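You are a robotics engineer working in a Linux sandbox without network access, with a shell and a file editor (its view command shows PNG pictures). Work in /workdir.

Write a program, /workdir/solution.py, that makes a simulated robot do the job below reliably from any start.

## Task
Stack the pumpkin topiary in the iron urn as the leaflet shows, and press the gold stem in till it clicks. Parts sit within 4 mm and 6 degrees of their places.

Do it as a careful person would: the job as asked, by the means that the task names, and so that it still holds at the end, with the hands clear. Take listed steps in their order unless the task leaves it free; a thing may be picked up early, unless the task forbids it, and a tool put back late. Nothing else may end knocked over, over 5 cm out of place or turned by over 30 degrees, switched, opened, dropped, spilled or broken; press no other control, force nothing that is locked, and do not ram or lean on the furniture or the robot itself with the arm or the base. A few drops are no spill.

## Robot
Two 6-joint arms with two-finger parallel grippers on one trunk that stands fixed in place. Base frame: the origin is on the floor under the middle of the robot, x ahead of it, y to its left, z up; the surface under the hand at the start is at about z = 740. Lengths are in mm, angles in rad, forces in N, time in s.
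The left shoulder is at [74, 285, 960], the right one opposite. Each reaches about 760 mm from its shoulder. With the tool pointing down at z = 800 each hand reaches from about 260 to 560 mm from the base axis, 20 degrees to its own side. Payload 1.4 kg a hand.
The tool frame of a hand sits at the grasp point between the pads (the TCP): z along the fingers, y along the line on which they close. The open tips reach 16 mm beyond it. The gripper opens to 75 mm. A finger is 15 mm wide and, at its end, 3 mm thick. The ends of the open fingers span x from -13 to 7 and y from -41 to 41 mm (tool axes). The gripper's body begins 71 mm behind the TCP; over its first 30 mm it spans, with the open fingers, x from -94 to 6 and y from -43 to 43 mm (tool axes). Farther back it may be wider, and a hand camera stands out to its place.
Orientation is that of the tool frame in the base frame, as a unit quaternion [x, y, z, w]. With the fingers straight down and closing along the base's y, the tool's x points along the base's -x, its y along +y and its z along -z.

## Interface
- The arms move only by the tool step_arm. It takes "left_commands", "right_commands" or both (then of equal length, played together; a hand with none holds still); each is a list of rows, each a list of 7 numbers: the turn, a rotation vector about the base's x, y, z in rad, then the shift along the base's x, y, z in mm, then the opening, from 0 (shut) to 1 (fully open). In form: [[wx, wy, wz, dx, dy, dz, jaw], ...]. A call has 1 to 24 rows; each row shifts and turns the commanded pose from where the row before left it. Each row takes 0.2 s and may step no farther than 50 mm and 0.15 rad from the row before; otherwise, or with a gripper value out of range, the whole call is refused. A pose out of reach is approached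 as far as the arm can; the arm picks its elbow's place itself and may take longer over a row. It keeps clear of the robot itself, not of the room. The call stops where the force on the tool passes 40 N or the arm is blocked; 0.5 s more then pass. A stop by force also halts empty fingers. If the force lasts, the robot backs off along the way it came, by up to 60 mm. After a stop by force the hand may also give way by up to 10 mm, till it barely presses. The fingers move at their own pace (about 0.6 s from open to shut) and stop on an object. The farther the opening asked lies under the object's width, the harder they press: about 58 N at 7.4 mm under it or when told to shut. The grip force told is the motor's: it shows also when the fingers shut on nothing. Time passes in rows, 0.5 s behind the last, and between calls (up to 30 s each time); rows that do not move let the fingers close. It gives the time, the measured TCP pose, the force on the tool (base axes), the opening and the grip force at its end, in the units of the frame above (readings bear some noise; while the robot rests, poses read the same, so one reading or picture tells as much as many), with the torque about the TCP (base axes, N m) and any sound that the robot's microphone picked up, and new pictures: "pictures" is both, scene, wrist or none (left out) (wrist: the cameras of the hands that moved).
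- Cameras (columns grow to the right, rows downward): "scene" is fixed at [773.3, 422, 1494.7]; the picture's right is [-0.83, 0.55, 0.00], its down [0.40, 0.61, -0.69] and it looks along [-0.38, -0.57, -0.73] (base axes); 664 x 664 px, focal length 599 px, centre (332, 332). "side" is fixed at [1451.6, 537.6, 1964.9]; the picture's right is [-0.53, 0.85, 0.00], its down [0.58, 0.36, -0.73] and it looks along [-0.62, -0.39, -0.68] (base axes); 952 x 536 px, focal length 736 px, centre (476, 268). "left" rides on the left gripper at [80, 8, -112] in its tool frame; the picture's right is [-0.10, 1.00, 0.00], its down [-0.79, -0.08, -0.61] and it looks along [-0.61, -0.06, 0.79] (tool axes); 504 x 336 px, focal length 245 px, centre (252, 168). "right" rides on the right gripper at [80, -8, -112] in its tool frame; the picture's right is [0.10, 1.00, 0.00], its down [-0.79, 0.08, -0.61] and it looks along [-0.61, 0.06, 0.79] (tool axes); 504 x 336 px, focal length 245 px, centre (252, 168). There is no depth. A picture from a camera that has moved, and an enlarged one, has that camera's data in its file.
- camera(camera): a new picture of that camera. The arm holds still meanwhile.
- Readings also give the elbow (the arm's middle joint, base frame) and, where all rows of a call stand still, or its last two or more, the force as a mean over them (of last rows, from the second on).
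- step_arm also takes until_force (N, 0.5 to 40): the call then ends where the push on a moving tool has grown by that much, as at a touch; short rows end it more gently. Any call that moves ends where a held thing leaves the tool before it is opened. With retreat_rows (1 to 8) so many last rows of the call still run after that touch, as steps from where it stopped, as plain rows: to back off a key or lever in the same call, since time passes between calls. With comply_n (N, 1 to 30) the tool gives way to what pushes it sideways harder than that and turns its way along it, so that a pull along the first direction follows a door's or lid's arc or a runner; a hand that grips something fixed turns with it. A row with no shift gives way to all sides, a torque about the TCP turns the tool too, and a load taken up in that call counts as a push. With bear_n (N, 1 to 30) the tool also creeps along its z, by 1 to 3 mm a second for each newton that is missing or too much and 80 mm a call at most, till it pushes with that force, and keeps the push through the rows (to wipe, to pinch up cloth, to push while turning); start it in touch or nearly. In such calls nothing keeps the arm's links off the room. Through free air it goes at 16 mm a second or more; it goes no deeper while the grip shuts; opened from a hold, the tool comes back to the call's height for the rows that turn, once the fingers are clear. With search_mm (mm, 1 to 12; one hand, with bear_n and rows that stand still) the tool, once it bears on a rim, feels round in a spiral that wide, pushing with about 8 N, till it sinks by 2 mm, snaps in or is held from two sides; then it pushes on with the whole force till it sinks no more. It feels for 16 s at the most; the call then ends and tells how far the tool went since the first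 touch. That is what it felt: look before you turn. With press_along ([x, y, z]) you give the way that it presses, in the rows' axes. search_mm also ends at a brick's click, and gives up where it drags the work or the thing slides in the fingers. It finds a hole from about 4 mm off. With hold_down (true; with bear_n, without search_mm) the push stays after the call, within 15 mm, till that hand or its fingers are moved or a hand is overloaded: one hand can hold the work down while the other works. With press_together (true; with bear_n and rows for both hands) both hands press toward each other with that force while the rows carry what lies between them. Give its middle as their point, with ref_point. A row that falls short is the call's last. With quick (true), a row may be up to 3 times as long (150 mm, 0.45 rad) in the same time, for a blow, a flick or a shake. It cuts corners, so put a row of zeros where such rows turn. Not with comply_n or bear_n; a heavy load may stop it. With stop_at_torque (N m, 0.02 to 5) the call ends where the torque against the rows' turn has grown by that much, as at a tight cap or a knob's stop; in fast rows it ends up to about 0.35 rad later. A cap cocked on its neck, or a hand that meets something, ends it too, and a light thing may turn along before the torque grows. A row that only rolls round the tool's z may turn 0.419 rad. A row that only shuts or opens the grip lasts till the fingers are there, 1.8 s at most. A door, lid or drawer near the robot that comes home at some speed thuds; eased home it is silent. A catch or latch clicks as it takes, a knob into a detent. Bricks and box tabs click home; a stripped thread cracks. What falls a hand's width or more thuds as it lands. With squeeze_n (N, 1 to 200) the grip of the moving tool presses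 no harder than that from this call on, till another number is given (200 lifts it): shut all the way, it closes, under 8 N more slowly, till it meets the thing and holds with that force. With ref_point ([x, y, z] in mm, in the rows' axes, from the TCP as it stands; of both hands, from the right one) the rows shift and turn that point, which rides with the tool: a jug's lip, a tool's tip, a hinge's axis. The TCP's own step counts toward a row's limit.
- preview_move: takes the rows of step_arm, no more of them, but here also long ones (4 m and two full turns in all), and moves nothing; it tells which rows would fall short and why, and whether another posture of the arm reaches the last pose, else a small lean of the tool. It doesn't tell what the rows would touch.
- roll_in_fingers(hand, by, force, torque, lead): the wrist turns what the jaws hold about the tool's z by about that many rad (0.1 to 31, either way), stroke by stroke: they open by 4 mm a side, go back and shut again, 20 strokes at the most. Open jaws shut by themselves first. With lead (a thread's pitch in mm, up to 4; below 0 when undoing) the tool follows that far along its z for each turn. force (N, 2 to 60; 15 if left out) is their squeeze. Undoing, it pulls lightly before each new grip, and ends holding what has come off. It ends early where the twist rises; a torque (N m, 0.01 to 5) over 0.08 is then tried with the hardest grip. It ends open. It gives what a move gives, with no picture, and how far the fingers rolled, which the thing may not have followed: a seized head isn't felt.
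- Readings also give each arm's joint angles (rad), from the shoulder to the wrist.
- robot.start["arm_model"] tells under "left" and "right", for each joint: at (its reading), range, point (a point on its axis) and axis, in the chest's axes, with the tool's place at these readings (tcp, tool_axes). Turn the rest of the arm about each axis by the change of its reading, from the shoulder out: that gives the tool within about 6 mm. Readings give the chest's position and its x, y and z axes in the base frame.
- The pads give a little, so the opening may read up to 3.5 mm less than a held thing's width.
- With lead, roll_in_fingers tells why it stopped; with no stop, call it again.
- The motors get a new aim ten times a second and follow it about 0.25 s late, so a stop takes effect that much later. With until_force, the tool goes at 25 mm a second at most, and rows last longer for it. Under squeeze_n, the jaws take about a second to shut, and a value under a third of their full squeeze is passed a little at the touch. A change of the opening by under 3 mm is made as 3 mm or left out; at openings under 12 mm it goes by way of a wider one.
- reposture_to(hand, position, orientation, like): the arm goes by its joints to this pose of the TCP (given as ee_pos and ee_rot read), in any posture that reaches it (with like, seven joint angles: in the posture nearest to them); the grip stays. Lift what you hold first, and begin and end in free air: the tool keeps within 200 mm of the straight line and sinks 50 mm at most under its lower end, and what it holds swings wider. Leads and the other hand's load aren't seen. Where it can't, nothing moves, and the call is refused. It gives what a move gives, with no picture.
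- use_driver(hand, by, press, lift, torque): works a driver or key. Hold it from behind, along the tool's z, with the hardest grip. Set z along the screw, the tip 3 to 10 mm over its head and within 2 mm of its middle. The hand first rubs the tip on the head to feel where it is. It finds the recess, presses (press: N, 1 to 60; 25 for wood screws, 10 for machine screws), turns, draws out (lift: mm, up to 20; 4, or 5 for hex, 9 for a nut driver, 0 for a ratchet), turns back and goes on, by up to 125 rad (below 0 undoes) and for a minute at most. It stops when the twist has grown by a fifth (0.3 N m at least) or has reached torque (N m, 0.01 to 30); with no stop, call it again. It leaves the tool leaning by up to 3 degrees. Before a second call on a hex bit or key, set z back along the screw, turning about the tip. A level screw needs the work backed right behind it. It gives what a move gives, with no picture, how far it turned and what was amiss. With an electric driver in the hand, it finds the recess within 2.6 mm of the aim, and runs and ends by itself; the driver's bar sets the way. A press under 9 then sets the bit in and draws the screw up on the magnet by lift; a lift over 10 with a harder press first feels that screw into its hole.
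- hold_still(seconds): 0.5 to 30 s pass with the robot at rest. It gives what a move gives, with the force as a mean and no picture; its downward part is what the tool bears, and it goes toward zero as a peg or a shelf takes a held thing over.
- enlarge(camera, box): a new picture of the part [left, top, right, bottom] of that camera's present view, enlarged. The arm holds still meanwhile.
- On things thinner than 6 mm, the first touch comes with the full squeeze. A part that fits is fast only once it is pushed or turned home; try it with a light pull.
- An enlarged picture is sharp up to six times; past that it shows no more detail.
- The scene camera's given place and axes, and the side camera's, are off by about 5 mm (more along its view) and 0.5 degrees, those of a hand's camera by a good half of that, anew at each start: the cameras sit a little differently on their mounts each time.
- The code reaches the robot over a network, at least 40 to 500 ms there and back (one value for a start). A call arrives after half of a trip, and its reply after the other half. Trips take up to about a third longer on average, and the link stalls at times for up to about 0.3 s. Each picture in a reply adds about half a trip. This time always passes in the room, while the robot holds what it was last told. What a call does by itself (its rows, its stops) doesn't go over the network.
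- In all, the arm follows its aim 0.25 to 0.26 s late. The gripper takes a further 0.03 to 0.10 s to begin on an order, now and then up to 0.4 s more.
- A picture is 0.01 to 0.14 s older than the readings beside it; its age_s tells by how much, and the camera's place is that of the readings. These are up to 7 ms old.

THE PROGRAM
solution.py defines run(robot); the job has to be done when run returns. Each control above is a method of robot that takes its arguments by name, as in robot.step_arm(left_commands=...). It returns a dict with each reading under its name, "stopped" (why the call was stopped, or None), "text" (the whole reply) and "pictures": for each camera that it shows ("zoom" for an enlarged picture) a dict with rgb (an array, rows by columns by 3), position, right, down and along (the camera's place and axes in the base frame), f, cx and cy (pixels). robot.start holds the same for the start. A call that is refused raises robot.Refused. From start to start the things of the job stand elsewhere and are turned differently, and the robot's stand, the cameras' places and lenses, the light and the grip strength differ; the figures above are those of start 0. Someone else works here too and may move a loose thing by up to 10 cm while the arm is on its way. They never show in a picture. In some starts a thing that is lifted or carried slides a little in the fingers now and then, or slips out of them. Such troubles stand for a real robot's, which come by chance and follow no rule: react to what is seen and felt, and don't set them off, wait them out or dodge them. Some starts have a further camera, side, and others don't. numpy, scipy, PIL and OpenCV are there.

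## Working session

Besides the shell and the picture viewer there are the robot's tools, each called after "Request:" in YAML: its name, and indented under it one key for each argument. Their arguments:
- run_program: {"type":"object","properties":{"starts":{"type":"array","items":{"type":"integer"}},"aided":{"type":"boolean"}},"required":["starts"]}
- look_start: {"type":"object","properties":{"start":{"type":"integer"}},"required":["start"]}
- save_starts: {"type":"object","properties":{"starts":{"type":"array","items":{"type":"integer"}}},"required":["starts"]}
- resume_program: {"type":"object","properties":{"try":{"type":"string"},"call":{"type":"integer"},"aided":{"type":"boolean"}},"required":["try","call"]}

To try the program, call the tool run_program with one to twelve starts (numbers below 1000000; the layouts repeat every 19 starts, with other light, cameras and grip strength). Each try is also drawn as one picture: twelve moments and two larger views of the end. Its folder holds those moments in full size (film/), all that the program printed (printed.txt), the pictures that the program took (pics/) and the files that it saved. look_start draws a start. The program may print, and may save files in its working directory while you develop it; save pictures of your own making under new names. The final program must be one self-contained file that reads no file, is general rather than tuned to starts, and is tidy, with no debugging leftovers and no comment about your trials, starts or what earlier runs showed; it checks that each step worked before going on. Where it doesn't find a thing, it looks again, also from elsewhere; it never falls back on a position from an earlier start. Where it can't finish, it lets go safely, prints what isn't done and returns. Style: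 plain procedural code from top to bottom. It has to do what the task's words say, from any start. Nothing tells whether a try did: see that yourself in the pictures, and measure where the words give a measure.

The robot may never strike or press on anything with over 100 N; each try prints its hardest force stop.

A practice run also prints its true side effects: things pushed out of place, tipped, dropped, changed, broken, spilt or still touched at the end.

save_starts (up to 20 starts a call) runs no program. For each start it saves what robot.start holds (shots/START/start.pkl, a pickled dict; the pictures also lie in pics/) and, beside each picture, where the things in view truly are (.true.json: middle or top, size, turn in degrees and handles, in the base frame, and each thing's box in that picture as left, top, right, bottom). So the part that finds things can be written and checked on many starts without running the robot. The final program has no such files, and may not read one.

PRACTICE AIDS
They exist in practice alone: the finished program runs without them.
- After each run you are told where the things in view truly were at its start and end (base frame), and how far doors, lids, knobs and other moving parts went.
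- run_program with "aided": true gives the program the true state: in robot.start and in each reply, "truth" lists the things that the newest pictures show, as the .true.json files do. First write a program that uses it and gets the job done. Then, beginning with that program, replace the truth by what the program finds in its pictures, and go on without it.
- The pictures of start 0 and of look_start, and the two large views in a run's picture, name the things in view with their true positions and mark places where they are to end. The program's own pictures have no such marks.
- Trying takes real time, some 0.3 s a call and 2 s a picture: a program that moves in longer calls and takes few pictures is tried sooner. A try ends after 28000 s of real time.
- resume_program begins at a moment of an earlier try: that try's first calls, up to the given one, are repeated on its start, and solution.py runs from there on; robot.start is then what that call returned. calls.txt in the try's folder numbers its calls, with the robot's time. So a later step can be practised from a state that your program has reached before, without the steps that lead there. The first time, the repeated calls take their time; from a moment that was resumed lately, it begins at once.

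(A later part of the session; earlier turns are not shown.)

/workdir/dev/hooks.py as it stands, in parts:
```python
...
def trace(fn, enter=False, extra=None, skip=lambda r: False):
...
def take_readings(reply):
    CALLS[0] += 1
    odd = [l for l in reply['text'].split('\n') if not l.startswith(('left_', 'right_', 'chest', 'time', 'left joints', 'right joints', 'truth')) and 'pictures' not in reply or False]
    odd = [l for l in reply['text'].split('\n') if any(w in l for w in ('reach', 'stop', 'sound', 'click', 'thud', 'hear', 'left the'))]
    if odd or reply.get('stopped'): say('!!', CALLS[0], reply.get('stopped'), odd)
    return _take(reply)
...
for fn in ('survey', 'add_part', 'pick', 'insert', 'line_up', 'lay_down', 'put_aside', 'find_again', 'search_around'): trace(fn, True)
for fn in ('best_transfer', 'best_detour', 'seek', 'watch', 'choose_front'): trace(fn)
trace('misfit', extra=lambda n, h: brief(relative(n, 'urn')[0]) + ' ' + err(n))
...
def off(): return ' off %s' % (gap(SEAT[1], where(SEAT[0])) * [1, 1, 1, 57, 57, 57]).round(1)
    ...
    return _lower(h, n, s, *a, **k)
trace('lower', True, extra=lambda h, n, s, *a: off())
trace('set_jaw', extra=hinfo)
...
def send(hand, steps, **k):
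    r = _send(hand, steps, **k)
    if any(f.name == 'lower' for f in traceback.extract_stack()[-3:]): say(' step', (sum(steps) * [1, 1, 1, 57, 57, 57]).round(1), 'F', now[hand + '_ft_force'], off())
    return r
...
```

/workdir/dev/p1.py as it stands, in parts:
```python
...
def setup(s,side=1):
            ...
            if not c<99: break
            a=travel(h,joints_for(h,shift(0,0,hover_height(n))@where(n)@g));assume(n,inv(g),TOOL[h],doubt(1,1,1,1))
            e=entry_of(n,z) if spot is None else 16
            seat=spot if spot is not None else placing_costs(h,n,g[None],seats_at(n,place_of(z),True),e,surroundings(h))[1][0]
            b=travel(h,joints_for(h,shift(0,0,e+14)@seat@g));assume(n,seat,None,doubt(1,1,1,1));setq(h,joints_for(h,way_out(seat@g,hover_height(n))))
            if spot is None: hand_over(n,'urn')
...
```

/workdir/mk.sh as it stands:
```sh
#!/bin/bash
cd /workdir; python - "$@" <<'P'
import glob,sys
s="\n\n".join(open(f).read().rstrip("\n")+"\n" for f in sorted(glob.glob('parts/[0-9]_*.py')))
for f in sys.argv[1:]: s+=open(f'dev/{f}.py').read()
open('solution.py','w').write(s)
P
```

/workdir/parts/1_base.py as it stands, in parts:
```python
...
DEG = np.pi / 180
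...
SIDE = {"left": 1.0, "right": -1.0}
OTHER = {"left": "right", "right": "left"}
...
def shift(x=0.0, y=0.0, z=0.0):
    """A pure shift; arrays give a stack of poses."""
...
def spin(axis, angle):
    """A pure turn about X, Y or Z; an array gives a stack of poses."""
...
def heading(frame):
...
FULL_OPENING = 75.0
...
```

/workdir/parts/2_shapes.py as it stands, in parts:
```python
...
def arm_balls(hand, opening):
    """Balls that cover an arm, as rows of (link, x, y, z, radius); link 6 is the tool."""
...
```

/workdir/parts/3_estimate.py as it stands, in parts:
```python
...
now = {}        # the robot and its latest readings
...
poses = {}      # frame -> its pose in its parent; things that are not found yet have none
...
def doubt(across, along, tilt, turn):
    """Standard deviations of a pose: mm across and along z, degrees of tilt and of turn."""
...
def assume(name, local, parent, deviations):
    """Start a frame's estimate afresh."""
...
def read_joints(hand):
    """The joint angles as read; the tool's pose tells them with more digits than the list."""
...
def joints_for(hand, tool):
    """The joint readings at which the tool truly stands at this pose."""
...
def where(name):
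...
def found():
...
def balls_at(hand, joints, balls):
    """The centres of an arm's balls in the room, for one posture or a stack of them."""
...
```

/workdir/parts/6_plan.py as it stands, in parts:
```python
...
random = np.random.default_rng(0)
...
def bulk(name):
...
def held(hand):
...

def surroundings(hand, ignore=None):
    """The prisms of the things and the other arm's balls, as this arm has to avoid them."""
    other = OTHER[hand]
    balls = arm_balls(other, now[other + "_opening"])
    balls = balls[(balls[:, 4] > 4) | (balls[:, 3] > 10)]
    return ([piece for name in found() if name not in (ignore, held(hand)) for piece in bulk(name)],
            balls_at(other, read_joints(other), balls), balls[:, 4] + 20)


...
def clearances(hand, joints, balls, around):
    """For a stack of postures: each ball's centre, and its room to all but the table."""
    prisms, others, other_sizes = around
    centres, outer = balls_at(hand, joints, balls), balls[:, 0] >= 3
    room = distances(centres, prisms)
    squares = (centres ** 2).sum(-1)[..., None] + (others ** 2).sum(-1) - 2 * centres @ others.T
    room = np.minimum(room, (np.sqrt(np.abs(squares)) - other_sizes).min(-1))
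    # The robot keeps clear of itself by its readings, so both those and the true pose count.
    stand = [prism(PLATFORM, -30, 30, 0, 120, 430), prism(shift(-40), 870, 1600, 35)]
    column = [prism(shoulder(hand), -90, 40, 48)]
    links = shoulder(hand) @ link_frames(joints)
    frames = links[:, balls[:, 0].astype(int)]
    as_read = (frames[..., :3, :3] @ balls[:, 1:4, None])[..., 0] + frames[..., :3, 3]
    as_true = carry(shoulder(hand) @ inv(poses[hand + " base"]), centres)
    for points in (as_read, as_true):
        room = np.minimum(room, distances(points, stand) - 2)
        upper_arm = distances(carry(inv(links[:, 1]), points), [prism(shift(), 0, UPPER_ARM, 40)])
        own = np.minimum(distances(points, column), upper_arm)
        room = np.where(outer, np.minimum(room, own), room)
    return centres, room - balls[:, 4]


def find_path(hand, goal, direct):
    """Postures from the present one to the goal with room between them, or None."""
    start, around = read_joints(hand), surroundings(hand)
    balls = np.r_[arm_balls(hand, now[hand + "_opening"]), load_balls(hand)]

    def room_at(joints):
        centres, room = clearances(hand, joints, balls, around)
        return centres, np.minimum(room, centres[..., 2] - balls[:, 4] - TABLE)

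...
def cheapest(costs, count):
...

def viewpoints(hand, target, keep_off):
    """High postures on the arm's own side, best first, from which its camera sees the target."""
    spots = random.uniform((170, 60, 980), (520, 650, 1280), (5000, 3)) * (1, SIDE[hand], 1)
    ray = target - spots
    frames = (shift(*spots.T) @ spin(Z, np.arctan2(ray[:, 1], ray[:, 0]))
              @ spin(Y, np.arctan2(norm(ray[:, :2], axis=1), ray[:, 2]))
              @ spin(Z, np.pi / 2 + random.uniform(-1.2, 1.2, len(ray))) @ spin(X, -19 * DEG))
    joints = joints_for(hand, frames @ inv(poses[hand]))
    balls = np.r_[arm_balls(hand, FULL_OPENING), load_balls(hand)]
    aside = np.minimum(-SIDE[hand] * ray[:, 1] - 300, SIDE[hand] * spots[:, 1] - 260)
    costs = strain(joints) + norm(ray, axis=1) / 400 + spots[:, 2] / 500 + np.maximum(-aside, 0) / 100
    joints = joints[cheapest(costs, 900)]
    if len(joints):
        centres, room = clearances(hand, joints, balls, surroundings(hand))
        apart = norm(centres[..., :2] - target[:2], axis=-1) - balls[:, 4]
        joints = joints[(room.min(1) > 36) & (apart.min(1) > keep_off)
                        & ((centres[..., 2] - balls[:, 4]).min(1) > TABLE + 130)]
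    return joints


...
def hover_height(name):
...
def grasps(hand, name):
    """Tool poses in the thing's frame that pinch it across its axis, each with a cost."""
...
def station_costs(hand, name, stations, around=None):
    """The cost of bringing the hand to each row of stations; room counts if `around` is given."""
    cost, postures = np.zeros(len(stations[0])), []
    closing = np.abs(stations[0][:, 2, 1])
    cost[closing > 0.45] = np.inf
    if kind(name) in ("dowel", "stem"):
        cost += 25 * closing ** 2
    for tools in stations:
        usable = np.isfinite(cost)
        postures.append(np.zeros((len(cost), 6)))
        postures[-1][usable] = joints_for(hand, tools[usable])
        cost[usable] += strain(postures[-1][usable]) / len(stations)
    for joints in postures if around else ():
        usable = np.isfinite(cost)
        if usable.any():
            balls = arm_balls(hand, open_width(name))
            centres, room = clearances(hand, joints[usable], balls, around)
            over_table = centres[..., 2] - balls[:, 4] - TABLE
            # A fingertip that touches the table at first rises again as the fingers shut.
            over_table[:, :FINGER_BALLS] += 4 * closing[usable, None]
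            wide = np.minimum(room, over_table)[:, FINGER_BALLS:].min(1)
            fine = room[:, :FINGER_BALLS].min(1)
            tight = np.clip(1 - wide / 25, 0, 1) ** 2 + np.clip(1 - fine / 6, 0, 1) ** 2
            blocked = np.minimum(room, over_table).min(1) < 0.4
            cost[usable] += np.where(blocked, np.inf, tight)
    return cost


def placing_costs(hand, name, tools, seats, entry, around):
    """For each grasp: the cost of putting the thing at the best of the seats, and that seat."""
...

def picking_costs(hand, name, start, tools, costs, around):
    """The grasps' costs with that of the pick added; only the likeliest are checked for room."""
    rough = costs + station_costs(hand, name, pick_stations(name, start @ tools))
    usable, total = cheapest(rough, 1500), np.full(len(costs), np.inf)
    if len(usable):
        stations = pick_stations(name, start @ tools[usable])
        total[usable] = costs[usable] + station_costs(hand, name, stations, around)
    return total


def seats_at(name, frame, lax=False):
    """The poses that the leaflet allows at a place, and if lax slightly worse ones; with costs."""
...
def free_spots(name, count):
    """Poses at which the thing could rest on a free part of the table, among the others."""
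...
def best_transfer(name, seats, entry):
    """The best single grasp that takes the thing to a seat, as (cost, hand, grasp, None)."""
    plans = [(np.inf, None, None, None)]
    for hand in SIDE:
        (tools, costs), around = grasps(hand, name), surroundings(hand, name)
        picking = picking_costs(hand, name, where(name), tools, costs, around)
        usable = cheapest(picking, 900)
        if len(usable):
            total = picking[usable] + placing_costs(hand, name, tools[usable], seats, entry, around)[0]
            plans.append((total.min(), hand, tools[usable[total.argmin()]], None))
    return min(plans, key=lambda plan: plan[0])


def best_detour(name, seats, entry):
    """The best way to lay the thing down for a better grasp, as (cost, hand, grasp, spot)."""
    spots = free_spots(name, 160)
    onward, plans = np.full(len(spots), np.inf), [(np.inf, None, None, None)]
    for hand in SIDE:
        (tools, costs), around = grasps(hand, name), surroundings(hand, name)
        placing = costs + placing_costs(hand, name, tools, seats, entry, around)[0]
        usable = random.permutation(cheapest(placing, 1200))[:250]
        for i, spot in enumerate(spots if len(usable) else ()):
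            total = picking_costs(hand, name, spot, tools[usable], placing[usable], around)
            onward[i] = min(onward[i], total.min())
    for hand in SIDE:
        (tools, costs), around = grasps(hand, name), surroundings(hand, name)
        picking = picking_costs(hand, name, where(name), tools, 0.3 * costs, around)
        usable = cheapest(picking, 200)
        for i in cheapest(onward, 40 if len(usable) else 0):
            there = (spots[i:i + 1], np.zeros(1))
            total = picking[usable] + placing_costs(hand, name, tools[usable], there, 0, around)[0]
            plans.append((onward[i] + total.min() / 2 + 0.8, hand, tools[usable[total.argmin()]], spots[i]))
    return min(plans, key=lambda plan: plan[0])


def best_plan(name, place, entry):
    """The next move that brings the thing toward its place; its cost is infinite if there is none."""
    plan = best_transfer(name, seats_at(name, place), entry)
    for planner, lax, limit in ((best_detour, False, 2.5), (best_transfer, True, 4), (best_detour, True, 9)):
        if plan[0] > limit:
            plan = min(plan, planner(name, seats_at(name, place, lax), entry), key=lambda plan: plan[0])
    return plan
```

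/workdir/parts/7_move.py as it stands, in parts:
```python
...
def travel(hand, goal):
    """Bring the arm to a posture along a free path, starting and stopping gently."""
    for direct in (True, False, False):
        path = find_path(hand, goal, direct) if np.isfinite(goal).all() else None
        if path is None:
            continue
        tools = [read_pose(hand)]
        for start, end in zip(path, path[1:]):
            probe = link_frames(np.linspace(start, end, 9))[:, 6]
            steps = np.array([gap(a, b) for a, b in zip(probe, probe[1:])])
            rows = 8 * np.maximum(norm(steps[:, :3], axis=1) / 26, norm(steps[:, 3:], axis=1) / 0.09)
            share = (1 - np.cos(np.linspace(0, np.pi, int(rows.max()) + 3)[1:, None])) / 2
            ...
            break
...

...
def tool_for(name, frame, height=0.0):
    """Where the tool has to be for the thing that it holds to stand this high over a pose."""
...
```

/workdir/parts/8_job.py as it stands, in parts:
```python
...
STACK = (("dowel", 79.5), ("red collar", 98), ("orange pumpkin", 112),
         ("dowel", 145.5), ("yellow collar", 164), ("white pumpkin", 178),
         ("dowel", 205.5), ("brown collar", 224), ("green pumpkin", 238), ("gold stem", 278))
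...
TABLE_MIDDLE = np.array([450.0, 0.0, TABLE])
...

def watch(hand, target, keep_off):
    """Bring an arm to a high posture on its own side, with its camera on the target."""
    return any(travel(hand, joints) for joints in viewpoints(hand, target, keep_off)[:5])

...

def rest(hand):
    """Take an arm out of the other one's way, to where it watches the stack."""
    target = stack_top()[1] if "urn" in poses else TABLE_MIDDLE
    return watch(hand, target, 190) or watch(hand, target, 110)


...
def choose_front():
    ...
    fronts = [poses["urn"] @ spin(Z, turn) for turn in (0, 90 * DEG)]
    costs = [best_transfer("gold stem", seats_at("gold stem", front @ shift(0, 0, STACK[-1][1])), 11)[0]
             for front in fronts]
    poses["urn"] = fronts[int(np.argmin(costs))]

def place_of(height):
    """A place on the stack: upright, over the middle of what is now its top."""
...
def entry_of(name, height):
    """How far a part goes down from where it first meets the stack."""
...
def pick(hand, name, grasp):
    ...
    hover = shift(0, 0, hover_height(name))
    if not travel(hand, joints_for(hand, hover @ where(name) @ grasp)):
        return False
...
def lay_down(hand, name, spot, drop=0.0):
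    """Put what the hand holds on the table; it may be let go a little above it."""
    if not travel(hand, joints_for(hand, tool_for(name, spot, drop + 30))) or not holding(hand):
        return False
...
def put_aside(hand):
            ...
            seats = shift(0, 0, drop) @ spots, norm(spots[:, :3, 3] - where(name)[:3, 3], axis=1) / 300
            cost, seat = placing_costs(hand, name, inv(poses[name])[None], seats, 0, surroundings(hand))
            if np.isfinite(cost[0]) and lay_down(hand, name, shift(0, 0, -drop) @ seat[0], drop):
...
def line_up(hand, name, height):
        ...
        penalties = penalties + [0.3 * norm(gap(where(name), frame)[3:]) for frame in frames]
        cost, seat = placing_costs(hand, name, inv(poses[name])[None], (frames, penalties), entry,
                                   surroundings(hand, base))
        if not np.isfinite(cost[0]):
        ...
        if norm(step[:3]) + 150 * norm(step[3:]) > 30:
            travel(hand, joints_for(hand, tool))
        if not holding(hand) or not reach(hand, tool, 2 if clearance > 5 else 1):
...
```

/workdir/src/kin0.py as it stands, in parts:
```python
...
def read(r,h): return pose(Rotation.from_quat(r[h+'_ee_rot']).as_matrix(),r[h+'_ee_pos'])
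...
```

```bash
cd /workdir && cat > /tmp/p4.py <<'E'
exec(open('/workdir/dev/p1.py').read().split("if __name__")[0])
for s in map(int,sys.argv[1:]):
    setup(s); n='gold stem'; T=where(n); [rest(h) for h in SIDE]
    for m,z in STACK[:-1]:
        if m!='dowel': assume(m,shift(0,0,z),'urn',doubt(1,1,1,1))
    U=poses['urn'].copy(); o='%d urn %s %.0f'%(s,U[:2,3].round(),np.degrees(heading(U))%90)
    for turn in (0,90):
        poses['urn']=U@spin(Z,turn*DEG); seats=seats_at(n,place_of(278))
        for h in SIDE:
            tools,costs=grasps(h,n); c=costs+placing_costs(h,n,tools,seats,11,surroundings(h,n))[0]
            g=tools[c.argmin()]
            o+=' | %d %s %.1f n%d az %.0f'%(turn,h[0],c.min(),np.isfinite(c).sum(),np.degrees(np.arctan2(-g[1,2],-g[0,2])))
        o+=' => %.1f %.1f'%(best_transfer(n,seats,11)[0],best_detour(n,seats,11)[0])
    print(o,flush=True)
E
(python /tmp/p4.py $(seq 0 9) > /tmp/pa.txt 2>&1 &
python /tmp/p4.py $(seq 10 18) > /tmp/pb.txt 2>&1; wait); cat /tmp/pa.txt /tmp/pb.txt | cut -c1-250
```

```text
0 urn [346. -91.] 24 | 0 l 0.2 n2142 az -171 | 0 r 0.2 n2570 az 108 => 1.4 inf | 90 l 0.2 n2142 az -81 | 90 r 0.2 n2570 az 18 => 1.6 inf
1 urn [424.  82.] 36 | 0 l 0.1 n2312 az -162 | 0 r 0.2 n1912 az -72 => inf 12.8 | 90 l 0.1 n2312 az -72 | 90 r 0.2 n1912 az -162 => inf inf
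2 urn [406.  93.] 55 | 0 l 0.1 n2396 az -180 | 0 r 0.2 n1942 az -90 => 1.5 inf | 90 l 0.1 n2396 az -90 | 90 r 0.2 n1942 az -180 => 4.1 inf
3 urn [632.   3.] 88 | 0 l 0.1 n1290 az -27 | 0 r 0.1 n1316 az 36 => 3.0 3.0 | 90 l 0.1 n1290 az -117 | 90 r 0.1 n1316 az 126 => inf 3.9
4 urn [317. 115.] 65 | 0 l 0.2 n2410 az -18 | 0 r 0.2 n2150 az -90 => 5.3 5.7 | 90 l 0.2 n2410 az -108 | 90 r 0.2 n2150 az -180 => inf 4.6
5 urn [334. 111.] 62 | 0 l 0.2 n2484 az 81 | 0 r 0.2 n2084 az -180 => inf 3.1 | 90 l 0.2 n2484 az -9 | 90 r 0.2 n2084 az -90 => inf 3.0
6 urn [437.  42.] 82 | 0 l 0.1 n2272 az -117 | 0 r 0.2 n1984 az -36 => inf 7.2 | 90 l 0.1 n2272 az -27 | 90 r 0.2 n1984 az -126 => inf 6.0
7 urn [469.  87.] 60 | 0 l 0.1 n2234 az -180 | 0 r 0.2 n1724 az -99 => 1.3 2.7 | 90 l 0.1 n2234 az -90 | 90 r 0.2 n1724 az 171 => inf 2.9
8 urn [352.  31.] 14 | 0 l 0.2 n2396 az -153 | 0 r 0.2 n2390 az -54 => inf 3.5 | 90 l 0.2 n2396 az -63 | 90 r 0.2 n2390 az -144 => inf 3.1
9 urn [377.   9.] 78 | 0 l 0.2 n2328 az -126 | 0 r 0.2 n2330 az -27 => 2.2 2.5 | 90 l 0.2 n2328 az -36 | 90 r 0.2 n2330 az -117 => 3.8 1.9
10 urn [570.   2.] 6 | 0 l 0.1 n1570 az 54 | 0 r 0.1 n1552 az 117 => inf 3.7 | 90 l 0.1 n1570 az -36 | 90 r 0.1 n1552 az 27 => 4.4 3.9
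11 urn [467. 272.] 53 | 0 l 0.1 n2434 az -144 | 0 r 0.2 n890 az -81 => inf 3.4 | 90 l 0.1 n2434 az 126 | 90 r 0.2 n890 az -171 => inf 6.0
12 urn [515.  83.] 5 | 0 l 0.1 n2034 az -126 | 0 r 0.1 n1558 az -54 => 4.2 3.3 | 90 l 0.1 n2034 az -36 | 90 r 0.1 n1558 az -144 => inf 3.2
13 urn [464.  65.] 73 | 0 l 0.1 n2186 az -18 | 0 r 0.2 n1826 az -117 => inf 2.9 | 90 l 0.1 n2186 az -108 | 90 r 0.2 n1826 az 153 => 1.2 2.1
14 urn [407.  23.] 29 | 0 l 0.1 n2270 az -162 | 0 r 0.2 n2174 az -72 => inf inf | 90 l 0.1 n2270 az -72 | 90 r 0.2 n2174 az 18 => inf inf
15 urn [640. 107.] 36 | 0 l 0.1 n1498 az 126 | 0 r 0.1 n816 az -180 => 3.9 5.6 | 90 l 0.1 n1498 az 36 | 90 r 0.1 n816 az -90 => 3.7 2.8
16 urn [481. -14.] 31 | 0 l 0.1 n1904 az -162 | 0 r 0.1 n1968 az 99 => 1.1 1.9 | 90 l 0.1 n1904 az -72 | 90 r 0.1 n1968 az 9 => 2.1 inf
17 urn [559.  27.] 11 | 0 l 0.1 n1660 az -135 | 0 r 0.1 n1552 az 117 => 1.4 2.5 | 90 l 0.1 n1660 az -45 | 90 r 0.1 n1552 az -153 => inf 3.7
18 urn [483. 184.] 8 | 0 l 0.1 n2310 az -117 | 0 r 0.2 n1414 az -45 => 3.7 4.4 | 90 l 0.1 n2310 az -27 | 90 r 0.2 n1414 az -135 => inf 4.9
```

```bash
cd /workdir && cat > /tmp/p5.py <<'E'
exec(open('/workdir/dev/p1.py').read().split("if __name__")[0])
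for s in map(int,sys.argv[1:]):
    setup(s); n=name='gold stem'; T=where(n); [rest(h) for h in SIDE]
    for m,z in STACK[:-1]:
        if m!='dowel': assume(m,shift(0,0,z),'urn',doubt(1,1,1,1))
    seats=seats_at(n,place_of(278)); entry=11
    spots = free_spots(name, 160); print(s,len(spots))
    onward = np.full(len(spots), np.inf)
    for hand in SIDE:
        (tools, costs), around = grasps(hand, name), surroundings(hand, name)
        placing = costs + placing_costs(hand, name, tools, seats, entry, around)[0]
        usable = random.permutation(cheapest(placing, 1200))[:250]
        print(' ',len(tools),np.isfinite(placing).sum(),placing[usable].max(), np.percentile(np.degrees(np.arccos(-tools[usable,2,2])),[0,25,50,75,100]))
        for i, spot in enumerate(spots if len(usable) else ()):
            total = picking_costs(hand, name, spot, tools[usable], placing[usable], around)
            onward[i] = min(onward[i], total.min())
    print('  onward',np.sort(onward)[:45:4], np.isfinite(onward).sum())
    for hand in SIDE:
        (tools, costs), around = grasps(hand, name), surroundings(hand, name)
        picking = picking_costs(hand, name, where(name), tools, 0.3 * costs, around)
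        usable = cheapest(picking, 200); r=[]
        for i in cheapest(onward, 40 if len(usable) else 0):
            there = (spots[i:i + 1], np.zeros(1))
            r.append((picking[usable] + placing_costs(hand, name, tools[usable], there, 0, around)[0]).min())
        print('  ',hand,len(usable),np.array(r).round(1))
E
python /tmp/p5.py 0 14 1
```

```text
0 160
  21960 2142 1.1386604554453206 [ 35.  55.  70.  80. 105.]
  21960 2570 1.1152006232187741 [25.  50.  62.5 75.  95. ]
  onward [0.95 0.99 1.14 1.24 1.44 3.04  inf  inf  inf  inf  inf  inf] 22
   left 0 []
   right 200 [inf inf inf inf inf inf inf inf inf inf inf inf inf inf inf inf inf inf inf inf inf inf]
14 160
  21960 2252 1.0597012253395681 [ 30.    51.25  70.    85.   100.  ]
  21960 2148 1.0815992879757836 [ 30.  55.  70.  80. 100.]
  onward [2.47  inf  inf  inf  inf  inf  inf  inf  inf  inf  inf  inf] 1
   left 0 []
   right 14 [inf]
1 160
  21960 2312 1.03979393258682 [ 30.  50.  65.  80. 100.]
  21960 1912 1.1415337459361172 [ 40.  60.  70.  85. 100.]
  onward [1.26 1.4  1.88  inf  inf  inf  inf  inf  inf  inf  inf  inf] 10
   left 1 [16.3  inf  inf  inf  inf  inf  inf  inf  inf  inf]
   right 61 [ inf  inf  inf  inf  inf  inf  inf  inf 10.5  inf]
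```

```bash
cd /workdir && python - <<'E'
def sub(f,a,b):
    s=open(f).read(); assert s.count(a)==1,(f,a,s.count(a)); open(f,'w').write(s.replace(a,b))
s=open('parts/6_plan.py').read()
a=s.index('def best_detour('); 
s=s[:a]+'''def best_detour(name, seats, entry):
    """The best way to lay the thing down for a better grasp, as (cost, hand, grasp, spot)."""
    spots, around = free_spots(name, 200), obstacles(name)
    onward, plans = np.full(len(spots), np.inf), [(np.inf, None, None, None)]
    for hand in SIDE:
        tools, costs = grasps(hand, name)
        costs = costs + placing_costs(hand, name, tools, seats, entry, around)[0]
        tools, costs = tools[np.isfinite(costs)], costs[np.isfinite(costs)]
        for i, spot in enumerate(spots):
            onward[i] = picking_costs(hand, name, spot, tools, costs, around, 40).min(initial=onward[i])
    for hand in SIDE:
        tools, costs = grasps(hand, name)
        picking = picking_costs(hand, name, where(name), tools, 0.3 * costs, around, 1500)
        usable = cheapest(picking, 150)
        for i in cheapest(onward, 80 if len(usable) else 0):
            there = (spots[i:i + 1], np.zeros(1))
            total = picking[usable] + placing_costs(hand, name, tools[usable], there, 0, around)[0]
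            cost = onward[i] + total.min() / 2 + 0.8
            plans.append((cost, hand, tools[usable[total.argmin()]], spots[i]))
    return min(plans, key=lambda plan: plan[0])


def best_plan(name, place, entry):
    """The next move that brings the thing toward its place; if there is none, at infinite cost."""
    plans = []
    for planner, lax, enough in ((best_transfer, False, 2.5), (best_detour, False, 4),
                                 (best_transfer, True, 9), (best_detour, True, np.inf)):
        plans.append(planner(name, seats_at(name, place, lax), entry))
        if min(plan[0] for plan in plans) < enough:
            break
    return min(plans, key=lambda plan: plan[0])
'''
open('parts/6_plan.py','w').write(s)
sub('parts/6_plan.py','''def picking_costs(hand, name, start, tools, costs, around):''','''def picking_costs(hand, name, start, tools, costs, around, count):''')
sub('parts/6_plan.py','cheapest(rough, 1500), np','cheapest(rough, count), np')
sub('parts/6_plan.py','''    plans = [(np.inf, None, None, None)]
    for hand in SIDE:
        (tools, costs), around = grasps(hand, name), surroundings(hand, name)
        picking = picking_costs(hand, name, where(name), tools, costs, around)
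''','''    plans, around = [(np.inf, None, None, None)], obstacles(name)
    for hand in SIDE:
        tools, costs = grasps(hand, name)
        picking = picking_costs(hand, name, where(name), tools, costs, around, 1500)
''')
sub('parts/6_plan.py','''    cost[closing > 0.45] = np.inf
''','''    cost[(closing > 0.45) | (stations[0][:, 2, 2] > 0.4)] = np.inf
''')
sub('parts/6_plan.py','''def surroundings(hand, ignore=None):
    """The prisms of the things and the other arm's balls, as this arm has to avoid them."""
    other = OTHER[hand]
    balls = arm_balls(other, now[other + "_opening"])
    balls = balls[(balls[:, 4] > 4) | (balls[:, 3] > 10)]
    return ([piece for name in found() if name not in (ignore, held(hand)) for piece in bulk(name)],
            balls_at(other, read_joints(other), balls), balls[:, 4] + 20)
''','''def obstacles(*ignored):
    """What an arm has to avoid, as prisms and as balls (x, y, z, radius): the things alone."""
    return [piece for name in found() if name not in ignored for piece in bulk(name)], np.zeros((0, 4))


def claim(hand, joints):
    """The balls that an arm claims in one or more postures."""
    balls = arm_balls(hand, FULL_OPENING)
    balls = balls[(balls[:, 4] > 10) | (balls[:, 3] > 10)]
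    centres = balls_at(hand, joints, balls).reshape(-1, 3)
    return np.c_[centres, np.resize(balls[:, 4] + 20, len(centres))]


def surroundings(hand, ignored=None, ahead=()):
    """The things and the other arm, where it is and in the postures that it has ahead."""
    postures = np.array([read_joints(OTHER[hand]), *ahead])
    return obstacles(ignored, held(hand))[0], claim(OTHER[hand], postures)
''')
sub('parts/6_plan.py','''    prisms, others, other_sizes = around
''','''    prisms, others, sizes = around[0], around[1][:, :3], around[1][:, 3]
''')
sub('parts/6_plan.py','(np.sqrt(np.abs(squares)) - other_sizes).min(-1))','(np.sqrt(np.abs(squares)) - sizes).min(-1, initial=999))')
sub('parts/6_plan.py','def viewpoints(hand, target, keep_off):','def viewpoints(hand, target, keep_off, ahead):')
sub('parts/6_plan.py','''        centres, room = clearances(hand, joints, balls, surroundings(hand))
        apart''','''        centres, room = clearances(hand, joints, balls, surroundings(hand, None, ahead))
        apart''')
sub('parts/8_job.py','''def watch(hand, target, keep_off):''','''def watch(hand, target, keep_off, ahead=()):''')
sub('parts/8_job.py','viewpoints(hand, target, keep_off)[:5]','viewpoints(hand, target, keep_off, ahead)[:5]')
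sub('parts/8_job.py','''def rest(hand):''','''def rest(hand, ahead=()):''')
sub('parts/8_job.py','''    return watch(hand, target, 190) or watch(hand, target, 110)
''','''    return (watch(hand, target, 190, ahead) or watch(hand, target, 110, ahead)
            or watch(hand, TABLE_MIDDLE + (0, 400 * SIDE[hand], 0), 0, ahead))


def move_arm(hand, tool):
    """Bring the tool to a pose far off; if the other arm is in the way, that one goes first."""
    goal, other = joints_for(hand, tool), OTHER[hand]
    if not np.isfinite(goal).all():
        return False
    ahead = np.linspace(read_joints(hand), goal, 7)[3:]
    balls = arm_balls(other, FULL_OPENING)
    if clearances(other, read_joints(other)[None], balls, ([], claim(hand, ahead)))[1].min() < 25:
        rest(other, ahead)
    return travel(hand, goal)
''')
sub('parts/8_job.py','travel(hand, joints_for(hand, hover @ where(name) @ grasp))','move_arm(hand, hover @ where(name) @ grasp)')
sub('parts/8_job.py','travel(hand, joints_for(hand, tool_for(name, spot, drop + 30)))','move_arm(hand, tool_for(name, spot, drop + 30))')
sub('parts/8_job.py','travel(hand, joints_for(hand, tool))','move_arm(hand, tool)')
sub('parts/8_job.py','''(frames, penalties), entry,
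                                   surroundings(hand, base))''','''(frames, penalties), entry,
                                   obstacles(name, base))''')
sub('parts/8_job.py','seats, 0, surroundings(hand))','seats, 0, obstacles(name))')
sub('parts/7_move.py','''find_path(hand, goal, direct) if np.isfinite(goal).all() else None''','''find_path(hand, goal, direct)''')
sub('parts/8_job.py','''    costs = [best_transfer("gold stem", seats_at("gold stem", front @ shift(0, 0, STACK[-1][1])), 11)[0]
             for front in fronts]
''','''    name, height = STACK[-1]
    costs = [best_plan(name, front @ shift(0, 0, height), entry_of(name, height))[0] for front in fronts]
''')
E
cat > /tmp/p4.py <<'E'
exec(open('/workdir/dev/p1.py').read().split("if __name__")[0])
for s in map(int,sys.argv[1:]):
    setup(s); n='gold stem'; T=where(n); [rest(h) for h in SIDE]
    for m,z in STACK[:-1]:
        if m!='dowel': assume(m,shift(0,0,z),'urn',doubt(1,1,1,1))
    U=poses['urn'].copy(); o='%d urn %s %.0f'%(s,U[:2,3].round(),np.degrees(heading(U))%90)
    for turn in (0,90):
        poses['urn']=U@spin(Z,turn*DEG); seats=seats_at(n,place_of(278)); t=time.time()
        d=best_detour(n,seats,11); g=d[2]
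        o+=' => %.1f %.1f %s (%.0fs)'%(best_transfer(n,seats,11)[0],d[0],'' if g is None else '%s/%d@%d'%(d[1][0],np.degrees(np.arccos(-g[2,2])),(g[:3,3]+10*g[:3,2])[2]),time.time()-t)
    print(o,flush=True)
E
(python /tmp/p4.py $(seq 0 9) > /tmp/pa.txt 2>&1 &
python /tmp/p4.py $(seq 10 18) > /tmp/pb.txt 2>&1; wait); cat /tmp/pa.txt /tmp/pb.txt | cut -c1-250
```

```text
0 urn [346. -91.] 24 => 1.4 2.3 r/90@13 (4s) => 1.6 2.4 r/90@13 (4s)
1 urn [424.  82.] 36 => inf 3.6 r/140@1 (3s) => inf 3.8 r/140@1 (3s)
2 urn [406.  93.] 55 => 1.5 2.1 r/95@12 (3s) => 4.1 4.1 r/95@12 (3s)
3 urn [632.   3.] 88 => 3.0 2.6 r/119@15 (3s) => inf 3.4 r/140@1 (3s)
4 urn [317. 115.] 65 => 5.3 4.8 l/150@0 (3s) => inf 4.4 l/150@0 (4s)
5 urn [334. 111.] 62 => inf 2.6 l/119@15 (4s) => inf 2.4 r/115@15 (4s)
6 urn [437.  42.] 82 => inf 5.8 r/110@2 (3s) => inf 5.6 r/110@2 (3s)
7 urn [469.  87.] 60 => 1.3 2.3 r/90@13 (4s) => inf 2.6 r/80@13 (3s)
8 urn [352.  31.] 14 => inf 3.2 l/100@1 (4s) => inf 2.9 r/100@1 (4s)
9 urn [377.   9.] 78 => 2.2 2.1 r/115@15 (4s) => 3.8 1.9 r/115@15 (4s)
10 urn [570.   2.] 6 => inf 3.4 r/150@1 (3s) => 4.4 3.6 r/140@1 (2s)
11 urn [467. 272.] 53 => inf 3.3 r/59@13 (3s) => inf 4.1 r/59@13 (3s)
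12 urn [515.  83.] 5 => 2.5 2.5 l/85@13 (4s) => inf 3.1 l/75@16 (3s)
13 urn [464.  65.] 73 => inf 3.4 r/110@15 (3s) => 1.2 1.8 l/75@13 (4s)
14 urn [407.  23.] 29 => inf 3.4 r/150@1 (3s) => inf 3.8 r/150@1 (3s)
15 urn [640. 107.] 36 => 3.9 4.8 r/119@15 (3s) => 3.7 2.7 r/119@15 (3s)
16 urn [481. -14.] 31 => 1.1 2.2 r/95@12 (3s) => 2.1 2.8 r/95@12 (3s)
17 urn [559.  27.] 11 => 1.4 2.2 l/95@12 (4s) => inf 2.3 l/95@12 (3s)
18 urn [483. 184.] 8 => 3.7 4.1 l/85@13 (3s) => inf 4.8 l/85@13 (3s)
```

```bash
cd /workdir && python - <<'E'
s=open('dev/p1.py').read()
s=s.replace("a=travel(h,joints_for(h,shift(0,0,hover_height(n))@where(n)@g))","a=move_arm(h,shift(0,0,hover_height(n))@where(n)@g)").replace("b=travel(h,joints_for(h,shift(0,0,e+14)@seat@g))","b=move_arm(h,shift(0,0,e+14)@seat@g)").replace("e,surroundings(h))[1][0]","e,obstacles(n))[1][0]")
open('dev/p1.py','w').write(s)
s=open('dev/hooks.py').read()
s=s.replace("trace('lower', True, extra=lambda h, n, s, *a: off())","trace('lower', True, extra=lambda h, n, s, *a: off()); trace('press', True, extra=lambda h, n, s, *a: off()); trace('find_stack', True)")
s=s.replace("f.name == 'lower'","f.name in ('lower', 'press')")
s=s.replace("for w in ('reach', 'stop', 'sound', 'click', 'thud', 'hear', 'left the'))]","for w in ('reach', 'stop', 'sound', 'click', 'thud', 'hear', 'left the')) and not l.startswith('stops so')]")
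s=s.replace("'seek', 'watch', 'choose_front')","'seek', 'watch', 'choose_front', 'holding'): trace(fn, skip=lambda r, fn=fn: fn == 'holding' and r)\nfor fn in ()")
open('dev/hooks.py','w').write(s)
E
(python dev/p1.py $(seq 0 9) > /tmp/pa.txt 2>&1 &
python dev/p1.py $(seq 10 18) > /tmp/pb.txt 2>&1; wait); cat /tmp/pa.txt /tmp/pb.txt | sed 's/\[array.*\]  / /' | cut -c1-250; ./mk.sh hooks; python -c "import solution"; rm -f out.txt; grep -n "for fn in" dev/hooks.py
```

```text
0 [True, True] [346. -91.]  9s fir r0.2/14 | red r0.2/32 | ora r0.1/29 | sec r0.5/4 | yel r0.2/44 | whi r0.4/11 | thi r2.0/25 | bro r0.1/27 | gre r0.2/24 | gol r1.4/90 22232232232332232232332232332233
1 [True, True] [424.  82.]  20s thi r0.1/29 | red l0.2/44 | ora r0.1/36 | sec r0.2/35 | yel l0.1/27 | whi l0.7/18 | fir l0.2/29 | bro l0.1/27 | gre l0.2/36 | gol r3.4/140 r1.2/90 222322322322322323322332232332232232
2 [True, True] [406.  93.]  14s thi r0.1/29 | red l0.1/27 | ora r0.2/36 | fir l0.2/25 | yel l0.1/32 | whi r0.2/36 | sec l0.2/29 | bro l0.0/27 | gre r0.2/42 | gol r1.2/90 22232232232332232232332232232233
3 [True, True] [632.   3.]  19s sec r0.3/45 | red l0.3/44 | ora r0.3/48 | fir r0.3/50 | yel l0.4/48 | whi r0.6/54 | thi l0.5/54 | bro l2.7/52 | gre l1.5/55 | gol r2.6/119 r0.8/90 2223223223223223223222242232332222232
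4 [True, True] [317. 115.]  25s fir l0.2/25 | red l0.1/27 | ora r0.2/29 | sec l0.2/25 | yel l0.1/27 | whi l0.1/29 | thi l0.2/25 | bro l0.1/24 | gre l0.3/29 | gol l4.4/150 l1.1/90 2223223223223322322222322322222222232
5 [True, True] [334. 111.]  25s thi r0.2/25 | red l0.1/27 | ora r0.2/29 | fir l0.2/25 | yel l0.1/27 | whi l0.2/18 | sec l0.2/29 | bro l0.1/27 | gre l0.1/29 | gol l2.6/119 l0.9/90 222322322223322323322332232232332232
6 [True, True] [437.  42.] [array([196., 345., 981.]), array([ 282., -265., 1000.])]
 right [ 0.35  1.16  0.81  0.8  -0.05 -1.33] [ 0.92  1.41  0.33  1.03 -0.1  -1.43]
-2.0 [ 6.   5.  38.9 13.5  1.8] [634. -38. 800.]
-5.0 [   6.   88.   -9. -122.   15.] [493.  20. 897.]
-7.0 [   6.   88.   -9. -122.   15.] [479.  44. 896.]
-12.0 [   6.   60.   -6. -126.   12.] [483.  47. 904.]
-12.0 [   6.   35.   -6. -126.   12.] [483.  51. 906.]
-12.0 [   6.  -44.    0. -175.   42.] [509.  15. 964.]
-32.0 [   6.  -44.    0. -175.   42.] [493.  39. 963.]
-44.0 [ 3.  0.  0.  0. 50.] [ 459.   46. 1023.]
-42.0 [ 3.  0.  0.  0. 50.] [ 441.   67. 1022.]
-25.0 [   6.  -44.    0. -175.   42.] [438. 105. 960.]
-13.0 [  6.  -82.  -51.5 -66.   17. ] [457.  86. 845.]
-11.0 [  6.  -82.  -51.5 -66.   17. ] [436. 106. 844.]
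  27s thi r0.1/25 | red l0.1/24 | ora r0.1/29 | sec r0.1/29 | yel l0.1/27 | whi r0.2/29 | fir r0.2/35 | bro l0.1/27 | gre r0.2/36 | gol r7.2/115 PATH101 l0.7/90 22232232232232232232232232232304232
7 [True, True] [469.  87.]  14s thi r0.1/35 | red l0.1/27 | ora r0.1/36 | fir l0.2/25 | yel l0.1/27 | whi l0.1/29 | sec l0.2/35 | bro l0.1/32 | gre l0.2/29 | gol r1.3/90 222322322222232232332233223223242232
8 [True, True] [352.  31.]  19s thi r0.1/25 | red l0.1/27 | ora r0.1/36 | sec r0.2/25 | yel l0.1/27 | whi l0.1/29 | fir r0.2/35 | bro l0.1/27 | gre l0.1/29 | gol r2.0/100 22232232222232232232232232232242
9 [True, True] [377.   9.]  11s fir r0.2/25 | red l0.2/15 | ora r0.1/24 | sec r0.2/19 | yel l0.1/27 | whi l0.1/29 | thi l0.5/40 | bro l0.2/24 | gre l0.1/29 | gol l2.2/90 222322322322322322322232232232332
10 [True, True] [570.   2.]  18s thi r0.1/35 | red l0.2/40 | ora r0.2/36 | sec r0.3/40 | yel l0.2/44 | whi r0.2/42 | fir l0.4/50 | bro l0.4/44 | gre r0.3/48 | gol r3.3/145 l0.7/90 22222232232232232232222422322322232232
11 [True, True] [467. 272.]  21s fir l0.1/25 | red l0.1/27 | ora r2.1/60 | sec l0.2/25 | yel l0.0/27 | whi l0.2/42 | thi l0.2/25 | bro l0.0/27 | gre l0.2/42 | gol r3.1/59 l0.9/90 22233233222223322323222332332222232333
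12 [True, True] [515.  83.]  16s thi l0.2/25 | red l0.2/19 | ora l0.2/36 | sec l0.2/29 | yel l0.1/32 | whi l0.1/36 | fir l0.3/35 | bro l0.1/36 | gre l0.2/36 | gol l2.4/85 222232232223222242232232232232232332
13 [True, True] [464.  65.]  16s thi r0.2/29 | red l0.2/27 | ora r0.1/36 | fir l0.2/25 | yel l0.1/36 | whi l0.1/24 | sec l0.2/29 | bro l0.1/32 | gre l0.1/29 | gol l1.2/75 2223223223223322322322332232232342
14 [True, True] [407.  23.]  33s thi r0.1/25 | red l0.1/27 | ora r2.2/63 l0.1/24 | sec r0.1/25 | yel l1.2/11 | whi r0.1/29 | fir r0.1/29 | bro l0.1/27 | gre l0.1/29 | gol r3.7/150 l1.4/75 2223223222422322322322322322322322244232
15 [True, True] [640. 107.]  20s fir l0.2/40 | red l0.1/40 | ora r2.1/60 | sec l0.3/45 | yel l0.2/44 | whi l0.3/48 | thi l0.4/50 | bro l0.3/48 | gre l0.5/48 | gol r2.8/119 l0.9/90 2222322322322224223223222242232232222233
16 [True, True] [481. -14.]  8s thi r0.1/25 | red l0.1/27 | ora r0.2/48 | sec r0.1/29 | yel l0.1/36 | whi l0.1/36 | fir r0.1/35 | bro l0.1/40 | gre l0.2/48 | gol r1.1/95 22232232222232232232232232232233
17 [True, True] [559.  27.]  15s fir r0.2/35 | red l0.1/36 | ora r0.1/42 | sec l0.3/40 | yel l0.1/40 | whi l0.3/42 | thi l0.4/45 | bro l0.2/44 | gre l0.3/48 | gol l1.4/90 222322322322224223223222242232232352
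18 [True, True] [483. 184.]  21s fir l0.1/25 | red l0.0/27 | ora r0.3/48 | sec l0.2/25 | yel l0.1/40 | whi r0.7/54 | thi l0.2/25 | bro l0.5/44 | gre l0.1/36 | gol l3.7/85 l0.6/90 22223223222223322322322352332332332232
64:for fn in ('survey', 'add_part', 'pick', 'insert', 'line_up', 'lay_down', 'put_aside', 'find_again', 'search_around'): trace(fn, True)
65:for fn in ('best_transfer', 'best_detour', 'seek', 'watch', 'choose_front', 'holding'): trace(fn, skip=lambda r, fn=fn: fn == 'holding' and r)
66:for fn in (): trace(fn)
```

```bash
cd /workdir && python - <<'E'
def sub(f,a,b):
    s=open(f).read(); assert s.count(a)==1,(f,a,s.count(a)); open(f,'w').write(s.replace(a,b))
sub('parts/6_plan.py','tools[usable], there, 0, around)','tools[usable], there, 16, around)')
sub('parts/8_job.py','seats, 0, obstacles(name))','seats, 16, obstacles(name))')
E
python dev/p1.py 6 | sed 's/\[array.*\]  / /' | cut -c1-250; ./mk.sh hooks; python -c "import solution"; rm -f out.txt; ls runs | tail -3
```

```text
6 [True, True] [437.  42.]  24s thi r0.1/25 | red l0.1/24 | ora r0.1/29 | sec r0.1/29 | yel l0.1/27 | whi r0.2/29 | fir r0.2/35 | bro l0.1/27 | gre r0.2/36 | gol r6.5/119 l0.7/90 22232232232232232232232232232364232
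012_start5
012_start7
012_start8
```

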